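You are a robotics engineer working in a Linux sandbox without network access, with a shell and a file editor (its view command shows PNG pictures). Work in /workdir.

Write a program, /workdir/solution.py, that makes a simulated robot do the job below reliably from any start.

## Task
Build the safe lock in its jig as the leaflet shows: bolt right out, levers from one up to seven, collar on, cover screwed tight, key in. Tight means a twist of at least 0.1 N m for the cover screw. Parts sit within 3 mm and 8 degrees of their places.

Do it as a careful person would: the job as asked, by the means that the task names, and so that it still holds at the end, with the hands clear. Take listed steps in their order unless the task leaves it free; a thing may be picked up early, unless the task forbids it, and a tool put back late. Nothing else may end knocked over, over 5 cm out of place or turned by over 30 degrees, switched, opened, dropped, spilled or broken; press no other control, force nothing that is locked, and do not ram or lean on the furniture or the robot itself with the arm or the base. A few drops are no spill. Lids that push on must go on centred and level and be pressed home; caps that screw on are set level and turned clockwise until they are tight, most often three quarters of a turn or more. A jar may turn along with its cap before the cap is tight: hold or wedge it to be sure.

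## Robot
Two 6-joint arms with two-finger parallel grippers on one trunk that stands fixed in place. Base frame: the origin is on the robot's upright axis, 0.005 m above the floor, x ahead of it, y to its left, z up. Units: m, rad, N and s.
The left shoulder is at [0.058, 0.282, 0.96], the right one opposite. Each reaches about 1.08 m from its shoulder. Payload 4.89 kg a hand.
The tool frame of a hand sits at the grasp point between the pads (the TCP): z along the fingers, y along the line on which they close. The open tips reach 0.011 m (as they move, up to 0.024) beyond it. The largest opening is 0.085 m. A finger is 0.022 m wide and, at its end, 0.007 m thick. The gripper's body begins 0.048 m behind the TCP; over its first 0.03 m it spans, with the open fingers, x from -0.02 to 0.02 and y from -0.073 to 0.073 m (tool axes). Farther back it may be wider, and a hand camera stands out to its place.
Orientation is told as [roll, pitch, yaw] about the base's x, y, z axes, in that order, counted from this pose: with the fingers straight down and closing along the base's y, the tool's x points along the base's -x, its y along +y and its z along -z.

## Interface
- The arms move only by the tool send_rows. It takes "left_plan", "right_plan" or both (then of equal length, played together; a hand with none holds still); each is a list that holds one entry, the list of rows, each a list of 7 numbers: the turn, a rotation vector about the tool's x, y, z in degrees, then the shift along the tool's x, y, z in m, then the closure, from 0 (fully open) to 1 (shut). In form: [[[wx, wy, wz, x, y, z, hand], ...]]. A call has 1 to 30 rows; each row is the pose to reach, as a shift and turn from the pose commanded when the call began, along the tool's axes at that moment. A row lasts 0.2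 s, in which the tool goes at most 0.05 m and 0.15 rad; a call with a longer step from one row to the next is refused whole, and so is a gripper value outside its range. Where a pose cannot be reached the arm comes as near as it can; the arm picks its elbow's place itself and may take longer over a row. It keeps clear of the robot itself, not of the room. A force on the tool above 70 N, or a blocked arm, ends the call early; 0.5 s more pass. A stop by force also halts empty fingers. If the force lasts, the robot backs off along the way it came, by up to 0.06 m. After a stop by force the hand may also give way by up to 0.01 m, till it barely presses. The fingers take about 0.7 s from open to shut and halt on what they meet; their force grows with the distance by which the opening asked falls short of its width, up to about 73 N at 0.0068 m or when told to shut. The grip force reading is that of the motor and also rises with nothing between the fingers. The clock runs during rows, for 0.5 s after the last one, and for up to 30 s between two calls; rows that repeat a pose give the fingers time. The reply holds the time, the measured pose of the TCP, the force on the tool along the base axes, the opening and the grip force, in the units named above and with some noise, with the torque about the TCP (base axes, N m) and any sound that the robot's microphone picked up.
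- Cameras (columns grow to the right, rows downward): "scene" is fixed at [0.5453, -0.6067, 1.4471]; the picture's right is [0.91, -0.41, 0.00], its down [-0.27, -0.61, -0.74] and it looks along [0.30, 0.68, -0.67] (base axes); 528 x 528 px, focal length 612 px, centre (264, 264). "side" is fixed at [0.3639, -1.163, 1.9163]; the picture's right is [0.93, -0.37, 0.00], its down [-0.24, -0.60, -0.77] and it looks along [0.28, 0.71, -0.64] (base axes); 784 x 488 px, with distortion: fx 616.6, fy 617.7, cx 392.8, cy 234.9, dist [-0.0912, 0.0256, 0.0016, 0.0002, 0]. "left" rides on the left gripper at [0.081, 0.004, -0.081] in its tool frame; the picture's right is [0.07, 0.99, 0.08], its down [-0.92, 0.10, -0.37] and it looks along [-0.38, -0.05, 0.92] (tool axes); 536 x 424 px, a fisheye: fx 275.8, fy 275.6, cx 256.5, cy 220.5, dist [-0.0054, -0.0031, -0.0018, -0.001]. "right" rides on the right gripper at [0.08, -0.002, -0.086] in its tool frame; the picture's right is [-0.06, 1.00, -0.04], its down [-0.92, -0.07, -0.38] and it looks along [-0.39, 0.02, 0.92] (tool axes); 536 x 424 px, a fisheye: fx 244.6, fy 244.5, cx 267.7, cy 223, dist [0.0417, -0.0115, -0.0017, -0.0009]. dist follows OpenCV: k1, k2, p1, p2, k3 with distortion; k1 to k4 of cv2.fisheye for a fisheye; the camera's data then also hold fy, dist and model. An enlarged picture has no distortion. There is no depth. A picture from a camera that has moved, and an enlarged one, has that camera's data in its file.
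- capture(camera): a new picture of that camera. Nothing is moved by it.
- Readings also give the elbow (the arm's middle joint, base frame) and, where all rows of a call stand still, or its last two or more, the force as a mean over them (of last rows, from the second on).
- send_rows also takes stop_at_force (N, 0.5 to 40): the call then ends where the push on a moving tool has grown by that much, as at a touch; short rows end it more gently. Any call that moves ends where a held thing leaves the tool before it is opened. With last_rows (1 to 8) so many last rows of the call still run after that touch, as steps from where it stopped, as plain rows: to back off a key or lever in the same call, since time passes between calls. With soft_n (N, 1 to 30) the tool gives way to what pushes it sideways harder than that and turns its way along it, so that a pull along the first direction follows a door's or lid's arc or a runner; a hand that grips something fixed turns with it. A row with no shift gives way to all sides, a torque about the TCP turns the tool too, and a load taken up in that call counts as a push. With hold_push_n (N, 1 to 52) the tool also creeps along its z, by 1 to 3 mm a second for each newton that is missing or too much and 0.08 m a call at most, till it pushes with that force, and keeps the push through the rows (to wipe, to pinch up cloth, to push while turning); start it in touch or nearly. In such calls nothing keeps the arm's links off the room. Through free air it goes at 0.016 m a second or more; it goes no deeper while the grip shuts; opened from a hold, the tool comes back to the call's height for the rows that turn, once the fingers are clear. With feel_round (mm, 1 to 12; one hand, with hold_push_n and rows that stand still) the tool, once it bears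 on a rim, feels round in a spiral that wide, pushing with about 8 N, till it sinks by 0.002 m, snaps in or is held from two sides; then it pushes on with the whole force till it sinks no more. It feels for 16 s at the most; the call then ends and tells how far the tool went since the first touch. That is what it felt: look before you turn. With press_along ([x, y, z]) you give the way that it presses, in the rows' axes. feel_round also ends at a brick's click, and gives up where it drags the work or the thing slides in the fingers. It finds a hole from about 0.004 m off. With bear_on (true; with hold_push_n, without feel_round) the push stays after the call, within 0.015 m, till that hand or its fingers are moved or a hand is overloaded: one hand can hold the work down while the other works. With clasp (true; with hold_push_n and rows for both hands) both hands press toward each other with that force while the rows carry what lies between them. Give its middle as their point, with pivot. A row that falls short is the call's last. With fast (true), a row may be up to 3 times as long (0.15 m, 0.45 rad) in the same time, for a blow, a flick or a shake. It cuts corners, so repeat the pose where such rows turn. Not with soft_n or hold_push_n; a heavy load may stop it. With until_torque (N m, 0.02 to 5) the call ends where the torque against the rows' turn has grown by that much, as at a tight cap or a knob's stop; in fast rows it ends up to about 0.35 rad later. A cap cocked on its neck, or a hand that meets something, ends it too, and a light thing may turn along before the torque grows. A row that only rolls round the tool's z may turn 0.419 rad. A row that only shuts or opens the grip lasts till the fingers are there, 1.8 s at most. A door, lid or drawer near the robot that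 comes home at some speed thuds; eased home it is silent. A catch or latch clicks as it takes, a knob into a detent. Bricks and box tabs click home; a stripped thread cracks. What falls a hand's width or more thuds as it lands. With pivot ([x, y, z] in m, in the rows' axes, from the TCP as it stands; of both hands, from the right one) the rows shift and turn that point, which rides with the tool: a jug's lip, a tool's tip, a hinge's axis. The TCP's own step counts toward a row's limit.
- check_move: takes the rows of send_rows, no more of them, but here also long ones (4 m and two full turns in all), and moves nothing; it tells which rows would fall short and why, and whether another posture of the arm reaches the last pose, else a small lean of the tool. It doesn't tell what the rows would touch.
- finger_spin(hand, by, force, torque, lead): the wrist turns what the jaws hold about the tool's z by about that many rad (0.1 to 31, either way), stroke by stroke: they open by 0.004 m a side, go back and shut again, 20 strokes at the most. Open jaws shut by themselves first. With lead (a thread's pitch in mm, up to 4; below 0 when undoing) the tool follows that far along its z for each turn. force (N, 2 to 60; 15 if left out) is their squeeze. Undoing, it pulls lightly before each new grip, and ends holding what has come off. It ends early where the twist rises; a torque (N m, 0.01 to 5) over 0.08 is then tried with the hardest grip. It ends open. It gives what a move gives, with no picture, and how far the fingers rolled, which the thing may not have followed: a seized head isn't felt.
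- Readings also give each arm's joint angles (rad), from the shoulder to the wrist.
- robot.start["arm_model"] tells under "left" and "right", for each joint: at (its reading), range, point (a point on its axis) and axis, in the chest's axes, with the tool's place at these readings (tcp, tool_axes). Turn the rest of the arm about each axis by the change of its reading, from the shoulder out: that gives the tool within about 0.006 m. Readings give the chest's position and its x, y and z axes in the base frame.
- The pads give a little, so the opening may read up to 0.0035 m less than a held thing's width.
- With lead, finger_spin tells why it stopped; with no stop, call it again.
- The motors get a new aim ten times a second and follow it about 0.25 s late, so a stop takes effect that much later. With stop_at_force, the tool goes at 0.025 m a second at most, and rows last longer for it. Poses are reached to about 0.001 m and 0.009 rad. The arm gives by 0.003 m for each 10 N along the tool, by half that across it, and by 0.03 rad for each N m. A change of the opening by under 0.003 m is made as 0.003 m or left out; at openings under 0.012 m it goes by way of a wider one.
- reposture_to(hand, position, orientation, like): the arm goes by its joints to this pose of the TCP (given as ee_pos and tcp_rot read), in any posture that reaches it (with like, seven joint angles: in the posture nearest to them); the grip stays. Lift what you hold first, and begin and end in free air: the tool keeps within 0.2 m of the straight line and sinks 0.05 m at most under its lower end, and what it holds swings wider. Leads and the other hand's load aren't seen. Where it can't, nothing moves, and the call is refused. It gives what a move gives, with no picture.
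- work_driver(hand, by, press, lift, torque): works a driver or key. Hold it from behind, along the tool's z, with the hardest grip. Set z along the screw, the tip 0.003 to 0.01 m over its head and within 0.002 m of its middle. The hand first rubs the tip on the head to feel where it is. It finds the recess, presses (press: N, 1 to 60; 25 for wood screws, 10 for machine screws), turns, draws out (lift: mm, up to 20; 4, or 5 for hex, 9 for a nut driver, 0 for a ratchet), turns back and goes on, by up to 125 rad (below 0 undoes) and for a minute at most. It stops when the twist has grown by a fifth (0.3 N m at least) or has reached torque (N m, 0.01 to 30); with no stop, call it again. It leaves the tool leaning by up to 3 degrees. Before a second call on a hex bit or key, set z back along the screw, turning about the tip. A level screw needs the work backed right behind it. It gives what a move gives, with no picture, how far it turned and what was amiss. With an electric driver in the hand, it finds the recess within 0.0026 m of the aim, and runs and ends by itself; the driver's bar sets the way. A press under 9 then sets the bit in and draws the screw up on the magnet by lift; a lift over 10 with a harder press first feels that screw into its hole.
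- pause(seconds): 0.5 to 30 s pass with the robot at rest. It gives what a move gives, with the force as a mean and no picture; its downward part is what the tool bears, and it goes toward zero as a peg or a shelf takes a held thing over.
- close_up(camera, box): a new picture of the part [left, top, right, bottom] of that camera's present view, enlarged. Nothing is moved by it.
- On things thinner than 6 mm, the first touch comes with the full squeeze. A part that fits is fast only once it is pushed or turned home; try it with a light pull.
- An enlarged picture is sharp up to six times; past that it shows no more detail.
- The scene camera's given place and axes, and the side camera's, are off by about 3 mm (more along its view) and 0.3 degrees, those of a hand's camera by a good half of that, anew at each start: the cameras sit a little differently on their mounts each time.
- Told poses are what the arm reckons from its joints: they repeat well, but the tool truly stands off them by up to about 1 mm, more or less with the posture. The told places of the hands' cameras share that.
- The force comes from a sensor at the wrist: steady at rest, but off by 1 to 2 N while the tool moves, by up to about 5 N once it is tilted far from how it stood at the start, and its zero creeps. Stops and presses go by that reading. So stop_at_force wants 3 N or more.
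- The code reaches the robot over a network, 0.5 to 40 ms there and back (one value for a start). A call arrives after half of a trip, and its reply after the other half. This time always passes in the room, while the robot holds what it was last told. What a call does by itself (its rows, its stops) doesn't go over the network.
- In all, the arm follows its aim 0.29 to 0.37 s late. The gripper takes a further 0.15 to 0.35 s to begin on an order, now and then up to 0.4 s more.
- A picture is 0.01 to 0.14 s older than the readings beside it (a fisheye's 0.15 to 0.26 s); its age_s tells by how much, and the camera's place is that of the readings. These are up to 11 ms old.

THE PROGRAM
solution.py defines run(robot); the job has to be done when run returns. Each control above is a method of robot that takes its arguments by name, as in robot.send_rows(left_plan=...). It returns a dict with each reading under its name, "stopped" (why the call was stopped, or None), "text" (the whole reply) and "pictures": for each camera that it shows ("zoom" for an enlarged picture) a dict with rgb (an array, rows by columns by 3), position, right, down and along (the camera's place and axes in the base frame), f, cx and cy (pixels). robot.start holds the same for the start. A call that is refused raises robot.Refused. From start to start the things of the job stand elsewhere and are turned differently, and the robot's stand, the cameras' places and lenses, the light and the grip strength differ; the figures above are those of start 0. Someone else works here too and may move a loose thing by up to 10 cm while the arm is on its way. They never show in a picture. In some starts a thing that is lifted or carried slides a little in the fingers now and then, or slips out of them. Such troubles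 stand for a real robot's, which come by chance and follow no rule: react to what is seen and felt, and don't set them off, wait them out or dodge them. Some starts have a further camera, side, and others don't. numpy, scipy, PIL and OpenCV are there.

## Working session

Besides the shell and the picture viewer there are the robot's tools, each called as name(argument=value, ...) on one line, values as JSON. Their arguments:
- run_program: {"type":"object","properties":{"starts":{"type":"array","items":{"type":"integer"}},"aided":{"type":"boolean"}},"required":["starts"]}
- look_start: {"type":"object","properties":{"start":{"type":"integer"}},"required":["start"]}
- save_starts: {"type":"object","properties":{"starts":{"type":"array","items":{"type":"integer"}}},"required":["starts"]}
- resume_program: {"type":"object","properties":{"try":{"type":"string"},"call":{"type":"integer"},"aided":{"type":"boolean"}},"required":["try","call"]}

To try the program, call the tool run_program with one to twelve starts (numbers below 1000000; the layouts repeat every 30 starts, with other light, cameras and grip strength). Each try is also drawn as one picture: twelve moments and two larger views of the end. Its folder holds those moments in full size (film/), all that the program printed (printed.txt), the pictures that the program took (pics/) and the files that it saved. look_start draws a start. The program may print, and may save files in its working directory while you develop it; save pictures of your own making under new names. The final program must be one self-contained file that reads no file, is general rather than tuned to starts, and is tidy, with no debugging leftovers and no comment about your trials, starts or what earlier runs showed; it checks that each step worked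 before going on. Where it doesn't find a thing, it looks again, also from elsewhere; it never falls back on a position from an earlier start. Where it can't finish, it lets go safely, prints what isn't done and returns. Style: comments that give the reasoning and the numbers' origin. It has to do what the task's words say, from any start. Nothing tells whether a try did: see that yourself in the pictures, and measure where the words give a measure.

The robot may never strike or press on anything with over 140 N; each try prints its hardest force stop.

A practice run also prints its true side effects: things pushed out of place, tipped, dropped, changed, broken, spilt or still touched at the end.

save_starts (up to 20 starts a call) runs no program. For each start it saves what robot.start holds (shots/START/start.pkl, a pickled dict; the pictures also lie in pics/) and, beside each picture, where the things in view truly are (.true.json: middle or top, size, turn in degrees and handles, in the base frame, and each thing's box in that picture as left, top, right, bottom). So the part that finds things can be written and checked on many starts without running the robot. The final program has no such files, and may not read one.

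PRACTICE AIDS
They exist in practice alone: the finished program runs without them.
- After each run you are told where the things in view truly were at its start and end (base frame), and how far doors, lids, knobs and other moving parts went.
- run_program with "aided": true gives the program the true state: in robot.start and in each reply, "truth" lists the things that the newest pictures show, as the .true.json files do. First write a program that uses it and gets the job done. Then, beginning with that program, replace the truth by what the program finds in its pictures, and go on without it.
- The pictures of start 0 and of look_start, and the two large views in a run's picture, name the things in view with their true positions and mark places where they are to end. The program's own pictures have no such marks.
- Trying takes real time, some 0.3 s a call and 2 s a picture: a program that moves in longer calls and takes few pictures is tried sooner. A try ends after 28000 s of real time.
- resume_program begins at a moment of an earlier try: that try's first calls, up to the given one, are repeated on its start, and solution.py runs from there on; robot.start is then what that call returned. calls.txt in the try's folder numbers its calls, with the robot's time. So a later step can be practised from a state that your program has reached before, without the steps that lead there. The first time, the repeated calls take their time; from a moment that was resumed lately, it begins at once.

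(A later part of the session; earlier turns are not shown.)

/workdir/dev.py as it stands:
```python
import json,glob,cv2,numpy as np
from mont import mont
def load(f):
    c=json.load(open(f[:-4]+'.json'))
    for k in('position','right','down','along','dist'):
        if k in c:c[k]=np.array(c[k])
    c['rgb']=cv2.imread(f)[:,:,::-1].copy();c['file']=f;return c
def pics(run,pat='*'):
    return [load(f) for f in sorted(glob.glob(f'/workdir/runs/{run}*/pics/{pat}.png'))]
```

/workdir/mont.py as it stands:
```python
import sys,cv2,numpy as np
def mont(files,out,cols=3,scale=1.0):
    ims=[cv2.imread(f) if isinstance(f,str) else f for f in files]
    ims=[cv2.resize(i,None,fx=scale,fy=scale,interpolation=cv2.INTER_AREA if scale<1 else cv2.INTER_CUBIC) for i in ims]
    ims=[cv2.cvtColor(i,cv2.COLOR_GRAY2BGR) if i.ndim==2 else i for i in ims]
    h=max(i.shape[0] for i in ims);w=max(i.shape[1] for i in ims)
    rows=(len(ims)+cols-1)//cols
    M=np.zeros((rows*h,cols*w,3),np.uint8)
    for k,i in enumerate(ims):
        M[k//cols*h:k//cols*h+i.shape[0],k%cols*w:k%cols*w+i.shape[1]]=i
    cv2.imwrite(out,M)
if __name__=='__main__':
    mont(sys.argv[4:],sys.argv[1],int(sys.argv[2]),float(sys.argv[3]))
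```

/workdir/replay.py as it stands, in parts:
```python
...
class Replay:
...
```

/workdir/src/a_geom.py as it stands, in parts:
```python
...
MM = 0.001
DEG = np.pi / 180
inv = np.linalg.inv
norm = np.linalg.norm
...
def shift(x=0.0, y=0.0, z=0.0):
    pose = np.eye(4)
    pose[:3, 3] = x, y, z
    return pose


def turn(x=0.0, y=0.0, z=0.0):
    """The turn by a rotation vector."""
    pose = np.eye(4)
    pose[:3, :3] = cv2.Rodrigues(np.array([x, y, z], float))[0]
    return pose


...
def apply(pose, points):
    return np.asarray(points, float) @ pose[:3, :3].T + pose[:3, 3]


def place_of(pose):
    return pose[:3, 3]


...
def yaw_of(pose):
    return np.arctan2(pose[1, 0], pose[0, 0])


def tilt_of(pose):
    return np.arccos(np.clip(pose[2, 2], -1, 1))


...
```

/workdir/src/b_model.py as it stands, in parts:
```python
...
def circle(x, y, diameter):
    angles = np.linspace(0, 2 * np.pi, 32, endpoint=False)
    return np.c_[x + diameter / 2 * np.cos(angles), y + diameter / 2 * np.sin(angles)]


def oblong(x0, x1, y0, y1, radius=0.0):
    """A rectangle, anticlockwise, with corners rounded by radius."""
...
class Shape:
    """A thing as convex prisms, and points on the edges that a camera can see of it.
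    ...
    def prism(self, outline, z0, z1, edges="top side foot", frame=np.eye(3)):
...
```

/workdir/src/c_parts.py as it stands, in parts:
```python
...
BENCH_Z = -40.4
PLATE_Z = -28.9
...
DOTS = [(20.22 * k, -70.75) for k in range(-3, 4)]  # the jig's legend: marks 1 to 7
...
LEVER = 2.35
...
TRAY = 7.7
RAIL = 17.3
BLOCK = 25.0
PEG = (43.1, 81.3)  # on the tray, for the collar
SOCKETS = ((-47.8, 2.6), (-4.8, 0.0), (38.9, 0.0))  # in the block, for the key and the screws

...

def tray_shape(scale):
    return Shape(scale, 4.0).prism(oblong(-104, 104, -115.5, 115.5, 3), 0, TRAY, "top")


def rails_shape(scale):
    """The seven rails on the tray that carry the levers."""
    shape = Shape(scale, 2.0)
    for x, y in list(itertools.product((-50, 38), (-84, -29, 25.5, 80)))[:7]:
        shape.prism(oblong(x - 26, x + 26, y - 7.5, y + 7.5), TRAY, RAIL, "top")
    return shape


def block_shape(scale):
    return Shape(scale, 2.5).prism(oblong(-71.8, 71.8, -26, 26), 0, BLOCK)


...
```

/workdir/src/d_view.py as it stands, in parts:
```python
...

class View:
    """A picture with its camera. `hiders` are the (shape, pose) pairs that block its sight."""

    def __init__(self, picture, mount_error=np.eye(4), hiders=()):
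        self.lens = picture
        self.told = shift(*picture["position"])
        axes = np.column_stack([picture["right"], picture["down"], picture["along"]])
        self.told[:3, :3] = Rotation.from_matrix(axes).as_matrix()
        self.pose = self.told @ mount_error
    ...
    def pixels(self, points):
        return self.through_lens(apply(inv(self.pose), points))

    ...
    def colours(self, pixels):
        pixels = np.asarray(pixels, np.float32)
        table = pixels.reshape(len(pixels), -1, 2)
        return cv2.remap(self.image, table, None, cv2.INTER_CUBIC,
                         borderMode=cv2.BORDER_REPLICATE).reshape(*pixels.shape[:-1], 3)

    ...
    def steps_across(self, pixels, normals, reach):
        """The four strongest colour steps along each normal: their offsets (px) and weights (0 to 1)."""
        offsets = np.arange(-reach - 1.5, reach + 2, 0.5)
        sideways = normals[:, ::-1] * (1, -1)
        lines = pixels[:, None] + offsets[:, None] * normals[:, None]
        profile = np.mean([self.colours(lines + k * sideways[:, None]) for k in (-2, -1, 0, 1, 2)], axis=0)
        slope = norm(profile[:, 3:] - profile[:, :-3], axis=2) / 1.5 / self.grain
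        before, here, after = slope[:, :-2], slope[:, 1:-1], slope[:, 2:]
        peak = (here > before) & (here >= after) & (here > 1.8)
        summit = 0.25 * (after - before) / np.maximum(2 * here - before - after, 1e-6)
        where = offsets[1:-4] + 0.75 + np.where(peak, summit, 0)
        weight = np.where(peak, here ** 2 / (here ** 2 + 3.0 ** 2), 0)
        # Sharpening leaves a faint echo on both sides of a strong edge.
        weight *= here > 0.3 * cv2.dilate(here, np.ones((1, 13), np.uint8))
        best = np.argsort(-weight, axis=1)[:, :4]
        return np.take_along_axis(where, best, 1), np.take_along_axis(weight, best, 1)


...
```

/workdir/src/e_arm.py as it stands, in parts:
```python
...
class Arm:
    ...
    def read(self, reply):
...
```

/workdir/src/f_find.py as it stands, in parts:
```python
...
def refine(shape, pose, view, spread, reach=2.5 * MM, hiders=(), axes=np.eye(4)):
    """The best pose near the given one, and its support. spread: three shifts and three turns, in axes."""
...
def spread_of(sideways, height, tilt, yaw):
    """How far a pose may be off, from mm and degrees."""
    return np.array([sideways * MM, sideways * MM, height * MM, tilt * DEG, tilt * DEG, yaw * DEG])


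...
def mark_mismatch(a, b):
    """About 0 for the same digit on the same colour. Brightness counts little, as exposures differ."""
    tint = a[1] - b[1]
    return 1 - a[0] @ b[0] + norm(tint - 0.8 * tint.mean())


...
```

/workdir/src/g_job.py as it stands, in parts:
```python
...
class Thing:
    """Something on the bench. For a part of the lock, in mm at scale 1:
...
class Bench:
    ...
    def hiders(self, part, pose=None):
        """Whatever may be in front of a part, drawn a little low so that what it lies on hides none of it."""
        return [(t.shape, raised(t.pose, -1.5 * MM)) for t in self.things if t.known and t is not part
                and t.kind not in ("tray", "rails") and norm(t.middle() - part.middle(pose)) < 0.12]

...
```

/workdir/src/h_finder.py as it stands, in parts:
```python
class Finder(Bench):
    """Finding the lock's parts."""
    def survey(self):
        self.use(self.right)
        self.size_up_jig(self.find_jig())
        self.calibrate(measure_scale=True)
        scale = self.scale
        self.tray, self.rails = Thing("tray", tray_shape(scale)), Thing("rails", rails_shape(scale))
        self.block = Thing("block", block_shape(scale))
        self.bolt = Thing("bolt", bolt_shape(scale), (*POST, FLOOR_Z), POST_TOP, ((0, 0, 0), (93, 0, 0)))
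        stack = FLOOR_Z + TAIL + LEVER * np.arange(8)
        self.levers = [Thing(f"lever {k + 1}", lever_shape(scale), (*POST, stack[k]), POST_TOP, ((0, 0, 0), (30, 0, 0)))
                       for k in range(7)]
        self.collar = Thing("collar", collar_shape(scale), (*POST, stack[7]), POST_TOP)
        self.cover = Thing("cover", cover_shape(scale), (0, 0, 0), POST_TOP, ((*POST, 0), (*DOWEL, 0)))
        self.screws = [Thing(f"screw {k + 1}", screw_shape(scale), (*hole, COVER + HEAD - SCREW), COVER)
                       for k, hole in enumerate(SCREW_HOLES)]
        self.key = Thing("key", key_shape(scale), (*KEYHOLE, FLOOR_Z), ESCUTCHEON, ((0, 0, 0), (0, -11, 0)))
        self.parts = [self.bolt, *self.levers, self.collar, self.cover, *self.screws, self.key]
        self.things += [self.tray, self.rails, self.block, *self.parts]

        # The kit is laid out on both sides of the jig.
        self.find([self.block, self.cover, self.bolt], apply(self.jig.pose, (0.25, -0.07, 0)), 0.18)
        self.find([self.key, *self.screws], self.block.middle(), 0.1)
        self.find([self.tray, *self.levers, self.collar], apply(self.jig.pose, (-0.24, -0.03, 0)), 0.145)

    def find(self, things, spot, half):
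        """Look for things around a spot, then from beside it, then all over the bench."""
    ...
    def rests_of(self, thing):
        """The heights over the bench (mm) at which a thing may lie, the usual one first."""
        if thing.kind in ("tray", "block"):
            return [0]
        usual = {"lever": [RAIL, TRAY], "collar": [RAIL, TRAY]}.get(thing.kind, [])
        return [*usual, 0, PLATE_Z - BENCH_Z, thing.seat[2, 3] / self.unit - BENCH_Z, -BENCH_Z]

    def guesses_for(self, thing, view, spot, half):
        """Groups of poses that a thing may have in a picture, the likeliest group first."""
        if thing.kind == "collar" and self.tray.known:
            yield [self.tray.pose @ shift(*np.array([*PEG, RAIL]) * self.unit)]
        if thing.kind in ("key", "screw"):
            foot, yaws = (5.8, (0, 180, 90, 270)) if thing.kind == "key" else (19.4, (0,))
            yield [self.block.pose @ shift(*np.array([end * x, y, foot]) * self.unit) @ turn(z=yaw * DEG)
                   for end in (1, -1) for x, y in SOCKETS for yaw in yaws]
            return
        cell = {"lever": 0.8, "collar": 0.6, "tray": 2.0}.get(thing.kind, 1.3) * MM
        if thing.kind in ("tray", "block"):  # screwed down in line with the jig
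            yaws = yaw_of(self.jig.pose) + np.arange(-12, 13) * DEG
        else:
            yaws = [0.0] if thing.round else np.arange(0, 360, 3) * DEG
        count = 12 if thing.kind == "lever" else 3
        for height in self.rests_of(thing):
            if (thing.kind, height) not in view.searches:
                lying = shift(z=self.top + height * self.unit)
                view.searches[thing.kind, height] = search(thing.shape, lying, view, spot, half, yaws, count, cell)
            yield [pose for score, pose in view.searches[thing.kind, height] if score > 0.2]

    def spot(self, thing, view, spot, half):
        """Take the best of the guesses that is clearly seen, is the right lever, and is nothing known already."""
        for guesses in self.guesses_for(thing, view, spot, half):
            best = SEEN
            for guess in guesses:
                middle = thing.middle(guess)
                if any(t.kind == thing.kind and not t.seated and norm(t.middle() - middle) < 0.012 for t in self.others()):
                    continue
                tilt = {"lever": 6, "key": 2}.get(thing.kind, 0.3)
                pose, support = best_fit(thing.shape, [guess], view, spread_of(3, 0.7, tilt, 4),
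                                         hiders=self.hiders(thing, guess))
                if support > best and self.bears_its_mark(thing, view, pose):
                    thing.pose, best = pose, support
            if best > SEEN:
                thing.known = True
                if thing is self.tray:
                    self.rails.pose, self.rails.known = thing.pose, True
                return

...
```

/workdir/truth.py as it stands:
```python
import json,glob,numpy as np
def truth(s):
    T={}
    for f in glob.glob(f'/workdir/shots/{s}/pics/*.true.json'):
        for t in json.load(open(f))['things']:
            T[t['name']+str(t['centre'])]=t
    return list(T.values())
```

View /workdir/v/a.png

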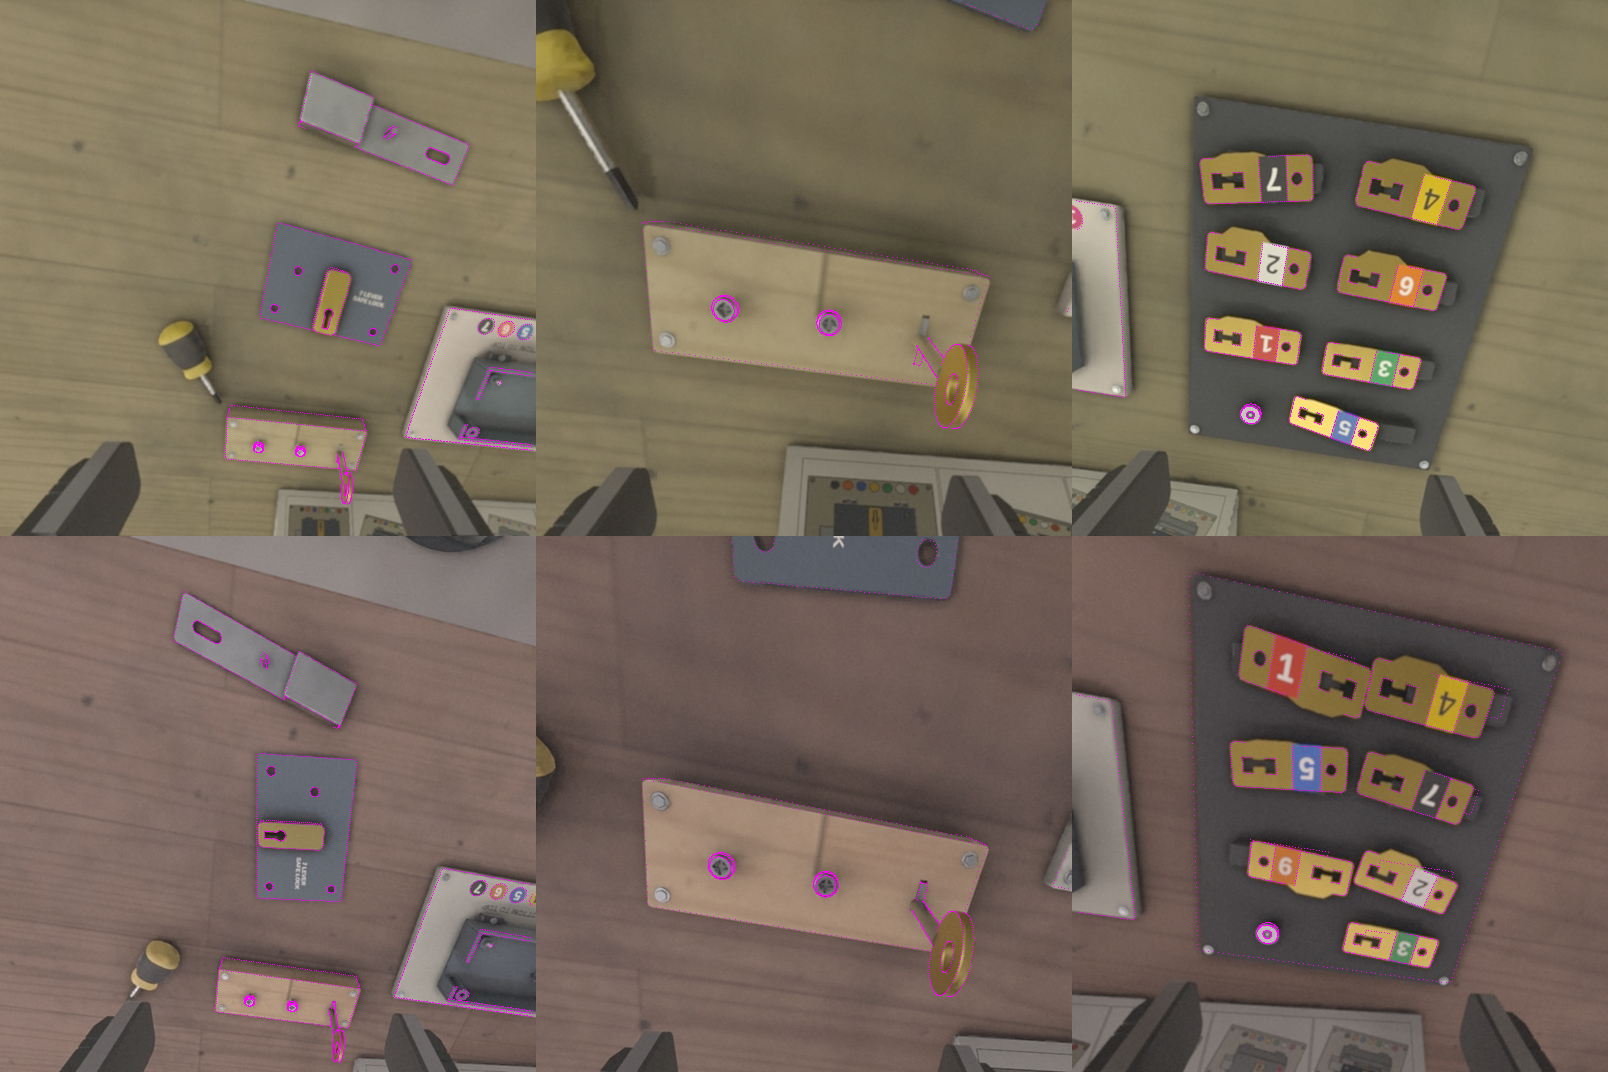

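```bash
cd /workdir && cat > t2.py <<'E'
import pickle
from dev import *
for f in 'a_geom b_model c_parts d_view e_arm f_find g_job h_finder'.split():exec(open(f'src/{f}.py').read())
from replay import Replay
np.set_printoptions(suppress=True,precision=2,linewidth=200)
def dbg(*a):pass
def ortho(v,T,x0,x1,y0,y1,z,res,s):
    X,Y=np.meshgrid(np.arange(x0,x1,res),np.arange(y1,y0,-res))
    return (255*(np.clip(v.colours(v.pixels(apply(T,np.stack([X,Y,X*0+z],-1)*MM*s))),0,255)/255)**0.7).astype(np.uint8)[:,:,::-1].copy()
A=[];B=[]
for st in (1,5,8):
    r=Replay(f'runs/008_start{st}');b=Finder(r);V=[]
    lk=b.left.look
    def o(*a,**k):V.append(lk(*a,**k));return V[-1]
    b.left.look=o
    try:b.survey()
    except BaseException as e:pass
    v=V[-1]
    for l in b.levers:
        g=shift(*l.pose[:2,3],b.top+RAIL*b.unit)@turn(z=yaw_of(l.pose));p,s=refine(l.shape,g,v,spread_of(3,.01,.01,3))
        im=ortho(v,p,-12,62,-20,16,LEVER,.2,b.scale)
        for q in l.shape.points/b.unit:cv2.circle(im,(int(round((q[0]+12)/.2)),int(round((16-q[1])/.2))),1,(255,0,255),-1)
        if st==1:A.append(im)
        B.append(ortho(v,p,4.55,24.55,-10,10,LEVER,.2,b.scale))
    v2=V[-2];v2.pose=v2.told@b.left.mount_error
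    for d in DOTS:B.append(ortho(v2,b.jig.pose,d[0]-7.17,d[0]+7.17,d[1]-7.17,d[1]+7.17,PLATE_Z,.2*8.6/12,b.scale))
    # tray sides in the case frame
    out=[]
    for ax,rng,oth in((0,(-365,-325),(-100,60)),(0,(-155,-115),(-100,60)),(1,(-160,-115),(-320,-160)),(1,(75,115),(-320,-160))):
        t=np.arange(*rng,.2);u=np.linspace(*oth,60);P=np.zeros((len(t),60,3));P[...,ax]=t[:,None];P[...,1-ax]=u;P[...,2]=BENCH_Z+TRAY
        pr=v.colours(v.pixels(apply(b.jig.pose,P*b.unit))).mean(1);out.append(t[norm(np.gradient(pr,axis=0),axis=1).argmax()])
    print(st,np.array(out),np.diff(out)[::2],apply(inv(b.jig.pose),place_of(b.collar.pose))/b.unit,apply(inv(b.right.case),place_of(b.block.pose))/b.unit)
mont(A,'v/a.png',4);mont(B,'v/b.png',14);mont(['v/a.png','v/b.png'],'v/a.png',1)
E
python3 t2.py
```

```text
1 [-356.6 -154.4 -152.2   89.2] [202.2 241.4] [-197.61   53.94  -22.89] [222.82  75.02 -39.8 ]
5 [-326.8 -140.2 -152.6   90. ] [186.6 242.6] [-198.36   54.54  -22.89] [223.71  76.37 -39.93]
8 [-325.2 -136.6 -148.4   86.8] [188.6 235.2] [-192.37   52.31  -22.76] [217.51  73.71 -40.14]
```

View /workdir/v/a.png

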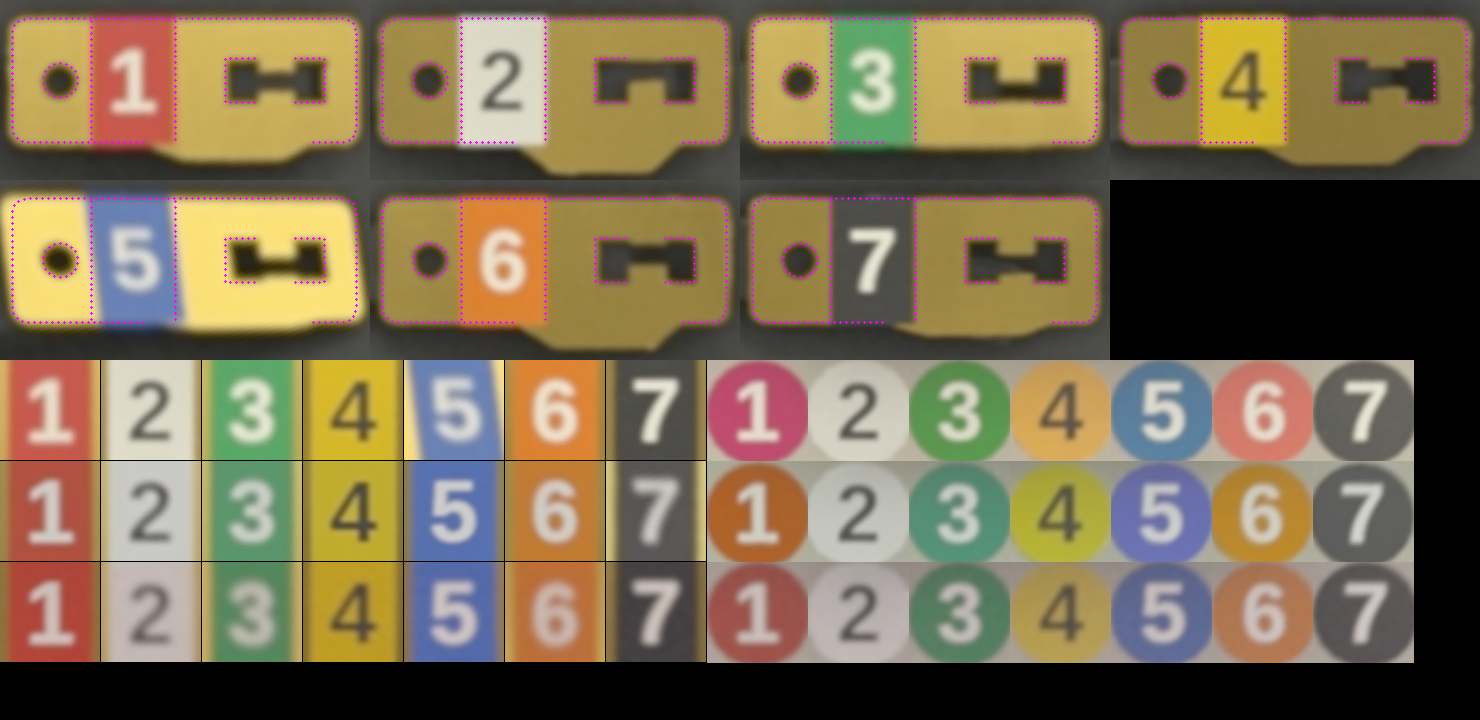

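```bash
cd /workdir && python3 - <<'E'
from truth import *
np.set_printoptions(suppress=True,precision=0,linewidth=200)
for s in range(20):
    T=truth(s);c=[t for t in T if 'collar' in t['name']]
    if not c: continue
    c=c[0];a=np.radians(c['yaw']);R=np.array([[np.cos(a),np.sin(a)],[-np.sin(a),np.cos(a)]])
    L=[]
    for t in T:
        if 'marked' in t['name']:
            p=R@(np.array(t['centre'][:2])-c['centre'][:2])*1e3;d=t['yaw']-c['yaw'];b=(t['size'][1]*1e3-24.7)/2
            L.append((p[1]+b*np.cos(np.radians(d)),p[0],(d+90)%180-90))
    print(s,[t['size'][0] for t in T if 'lock cover' in t['name']],[t['size'][0] for t in T if 'marked' in t['name']][0],' '.join('%d,%d/%d'%l for l in sorted(L)))
E
```

```text
0 [0.124] 0.071 -171,-4/-3 -159,-77/5 -109,-103/3 -104,0/-3 -56,0/14 -50,-93/5 6,-86/11
1 [0.119] 0.069 -166,-86/-4 -161,10/10 -114,5/-2 -113,-84/-2 -58,4/0 -54,-83/-1 -1,-64/-4
2 [0.12] 0.069 -167,0/0 -161,-92/5 -112,-96/-6 -108,-21/-13 -60,-1/3 -55,-100/0 1,-100/-1
3 [0.124] 0.072 -175,-103/-9 -170,-1/2 -114,-106/1 -111,0/0 -58,-5/-3 -50,-79/-3 1,-75/-2
4 [0.121] 0.069 -167,-3/2 -163,-79/3 -115,-85/-10 -113,-12/-6 -61,-12/9 -56,-100/0 1,-96/0
5 [0.119] 0.068 -167,-101/0 -161,-18/-7 -112,-101/0 -106,3/21 -60,-9/9 -58,-89/-5 -4,-80/-12
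6 [0.124] 0.072 -172,-86/-3 -162,-13/-9 -113,2/10 -108,-90/10 -62,-20/14 -61,-95/6 -3,-82/-2
7 [0.123] 0.071 -167,-99/0 -164,-18/-9 -116,-1/10 -112,-87/4 -59,-14/-3 -55,-92/-1 0,-84/3
8 [0.122] 0.07 -168,-10/-7 -166,-81/-4 -118,-6/6 -118,-85/-8 -55,-94/-11 -53,-19/-4 -4,-94/-4
9 [0.12] 0.069 -167,-99/0 -160,-15/-15 -110,-6/-1 -105,-93/6 -55,1/0 -53,-84/0 0,-99/0
10 [0.125] 0.072 -168,-100/0 -168,-12/1 -118,-88/-6 -111,-13/6 -61,-12/5 -59,-89/-10 -2,-96/6
11 [0.117] 0.067 -169,0/0 -162,-100/1 -118,8/-11 -112,-100/0 -57,-100/0 -54,-14/12 0,-100/0
12 [0.122] 0.07 -167,-99/-1 -166,-9/-1 -109,-98/5 -105,0/-4 -48,-16/-13 -48,-97/-4 -5,-106/10
13 [0.124] 0.072 -168,-22/-2 -163,-98/-1 -112,-89/-5 -111,0/0 -55,-15/-5 -48,-99/-1 -6,-82/-8
14 [0.117] 0.067 -168,-98/0 -168,7/6 -119,-25/9 -112,-99/0 -54,11/-2 -51,-89/6 -2,-85/1
15 [0.118] 0.068 -170,-122/1 -162,-5/-14 -116,-91/-10 -111,1/0 -63,-18/11 -59,-99/0 -3,-95/20
16 [0.123] 0.071 -170,-99/0 -162,2/4 -110,-12/-5 -107,-89/8 -62,-4/2 -52,-85/13 -4,-84/-8
17 [0.125] 0.072 -169,-20/4 -162,-102/2 -110,-14/-6 -109,-93/-3 -57,3/-5 -55,-100/0 0,-94/0
18 [0.123] 0.071 -171,2/22 -168,-97/1 -115,-4/-6 -111,-101/0 -59,-99/-8 -58,0/0 -2,-92/-4
19 [0.122] 0.07 -167,-99/0 -164,3/2 -113,-97/4 -111,-15/-5 -62,-3/5 -53,-80/9 -1,-94/-5
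```

```bash
cd /workdir && python3 - <<'E'
p='/workdir/src/d_view.py';s=open(p).read()
old=s[s.index("        slope = norm(profile[:, 3:]"):s.index("        # Sharpening leaves")]
new='''        here = norm(profile[:, 4:-1] - profile[:, 1:-4], axis=2) / 1.5 / self.grain
        # A lens blurs light, not pixel values: only with the gamma undone does an edge lie where it is steepest.
        light = (np.maximum(profile, 0) / 255) ** GAMMA
        slope = norm(light[:, 3:] - light[:, :-3], axis=2)
        before, middle, after = slope[:, :-2], slope[:, 1:-1], slope[:, 2:]
        peak = (middle > before) & (middle >= after) & (here > 1.8)
        summit = 0.25 * (after - before) / np.maximum(2 * middle - before - after, 1e-9)
        where = offsets[1:-4] + 0.75 + np.where(peak, summit, 0)
        weight = np.where(peak, here ** 2 / (here ** 2 + 3.0 ** 2), 0)
'''
s=s.replace(old,new).replace("class View:","GAMMA = 2.2\n\n\nclass View:")
open(p,'w').write(s)
p='/workdir/src/c_parts.py';s=open(p).read()
old=s[s.index("def tray_shape"):s.index("def block_shape")]
new='''def tray_shape():
    """Its frame lies under the collar's peg. Seven rails carry the levers."""
    shape = Shape(spacing=2.0).prism(oblong(-135, 55, -203, 35), 0, TRAY, "")
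    for x, y in list(itertools.product((0, -99.5), -55.7 * np.arange(4)))[1:]:
        shape.prism(oblong(x - 26, x + 26, y - 7.5, y + 7.5), TRAY, RAIL, "top")
    return shape


'''
s=s.replace(old,new).replace("PEG = (43.1, 81.3)  # on the tray, for the collar\n","")
open(p,'w').write(s)
p='/workdir/src/h_finder.py';s=open(p).read()
s=s.replace('''        self.tray, self.rails = Thing("tray", tray_shape(scale)), Thing("rails", rails_shape(scale))
        self.block = Thing("block", block_shape(scale))''','''        self.tray, self.block = Thing("tray", tray_shape()), Thing("block", block_shape(scale))''')
s=s.replace("self.tray, self.rails, self.block, *self.parts","self.tray, self.block, *self.parts")
s=s.replace('''        self.find([self.tray, *self.levers, self.collar], apply(self.jig.pose, (-0.24, -0.03, 0)), 0.145)
''','''        self.find([*self.levers, self.collar], apply(self.jig.pose, (-0.24, -0.03, 0)), 0.145)
        self.tray.pose = shift(*self.collar.pose[:2, 3], self.top) @ turn(z=yaw_of(self.jig.pose))
        self.tray.known = True
''')
s=s.replace('''        if thing.kind == "collar" and self.tray.known:
            yield [self.tray.pose @ shift(*np.array([*PEG, RAIL]) * self.unit)]
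''','')
s=s.replace('''                if thing is self.tray:
                    self.rails.pose, self.rails.known = thing.pose, True
''','')
s=s.replace('thing.kind in ("tray", "block")','thing is self.block').replace(', "tray": 2.0','')
open(p,'w').write(s)
p='/workdir/src/g_job.py';s=open(p).read()
s=s.replace('t.kind not in ("tray", "rails")','t.kind != "tray"');open(p,'w').write(s)
p='/workdir/src/f_find.py';s=open(p).read()
s=s.replace('''Brightness counts little, as exposures differ."""''','''Colour counts little, as paints and exposures differ."""''').replace("+ norm(tint - 0.8 * tint.mean())","+ 0.15 * norm(tint - 0.8 * tint.mean())");open(p,'w').write(s)
E
cat > t3.py <<'E'
from dev import *
for f in 'a_geom b_model c_parts d_view e_arm f_find g_job h_finder'.split():exec(open(f'src/{f}.py').read())
from replay import Replay
np.set_printoptions(suppress=True,precision=2,linewidth=200)
M=[]
def dbg(*a):M.append(a[2])
for GAMMA in (1,1.6,2.2):
  for st in (1,5,8):
    r=Replay(f'runs/008_start{st}');b=Finder(r);V=[];M.clear()
    lk=b.left.look
    def o(*a,**k):V.append(lk(*a,**k));return V[-1]
    b.left.look=o
    try:b.survey()
    except BaseException as e:print(e)
    v=V[-1];dz=[]
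    for l in b.levers+[b.collar]:
        g=shift(*l.pose[:2,3],b.top+RAIL*b.unit)@turn(z=yaw_of(l.pose));p,s=refine(l.shape,g,v,spread_of(10,10,.01,3));dz.append((p-g)[2,3]*1e3)
    print(GAMMA,st,'%.4f'%b.scale,np.array([tilt_of(l.pose)/DEG for l in b.levers]).round(1),np.array(dz).round(1),'marks',np.sort(M)[:,0].max().round(2),np.diff(np.sort(M))[:,0].min().round(2))
E
python3 t3.py
```

```text
1 1 0.9883 [ 4.8  2.9  4.3  4.9 12.4  3.4  4.4] [4.1 4.3 3.8 4.5 4.2 4.4 4.1 4.4] marks 0.12 0.2
1 5 0.9833 [2.4 4.3 4.1 2.8 2.  3.8 3. ] [3.1 4.2 3.4 4.1 3.2 4.  3.9 4.5] marks 0.09 0.18
1 8 1.0130 [3.  4.8 4.  4.  2.4 5.6 2.5] [4.1 4.8 4.  3.1 3.9 3.8 3.7 7.6] marks 0.12 0.19
1.6 1 0.9882 [ 2.5  2.4  2.3  3.6 12.6  2.4  3.3] [ 2.8  3.2  2.8  3.6  2.7  3.1  3.4 -1.1] marks 0.12 0.2
1.6 5 0.9838 [1.9 2.5 2.4 2.4 2.  2.8 1.7] [ 2.6  3.1  2.6  3.4  2.4  3.2  2.9 -0.8] marks 0.09 0.19
1.6 8 1.0134 [2.9 2.5 1.7 2.8 1.8 2.2 1.7] [2.6 2.9 2.5 2.2 2.5 2.5 2.5 0.8] marks 0.11 0.19
2.2 1 0.9883 [ 1.4  2.   1.7  2.4 12.7  1.7  2.3] [ 2.   2.4  2.1  2.9  1.5  2.3  2.7 -5. ] marks 0.13 0.19
2.2 5 0.9841 [1.5 1.6 1.5 2.  1.8 2.1 1.3] [ 2.   2.3  2.   2.9  1.8  2.6  2.3 -4.5] marks 0.11 0.19
2.2 8 1.0132 [2.  1.2 1.  1.4 1.7 0.5 1.6] [ 1.9  1.8  1.5  1.5  1.5  1.5  1.9 -4. ] marks 0.11 0.19
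```

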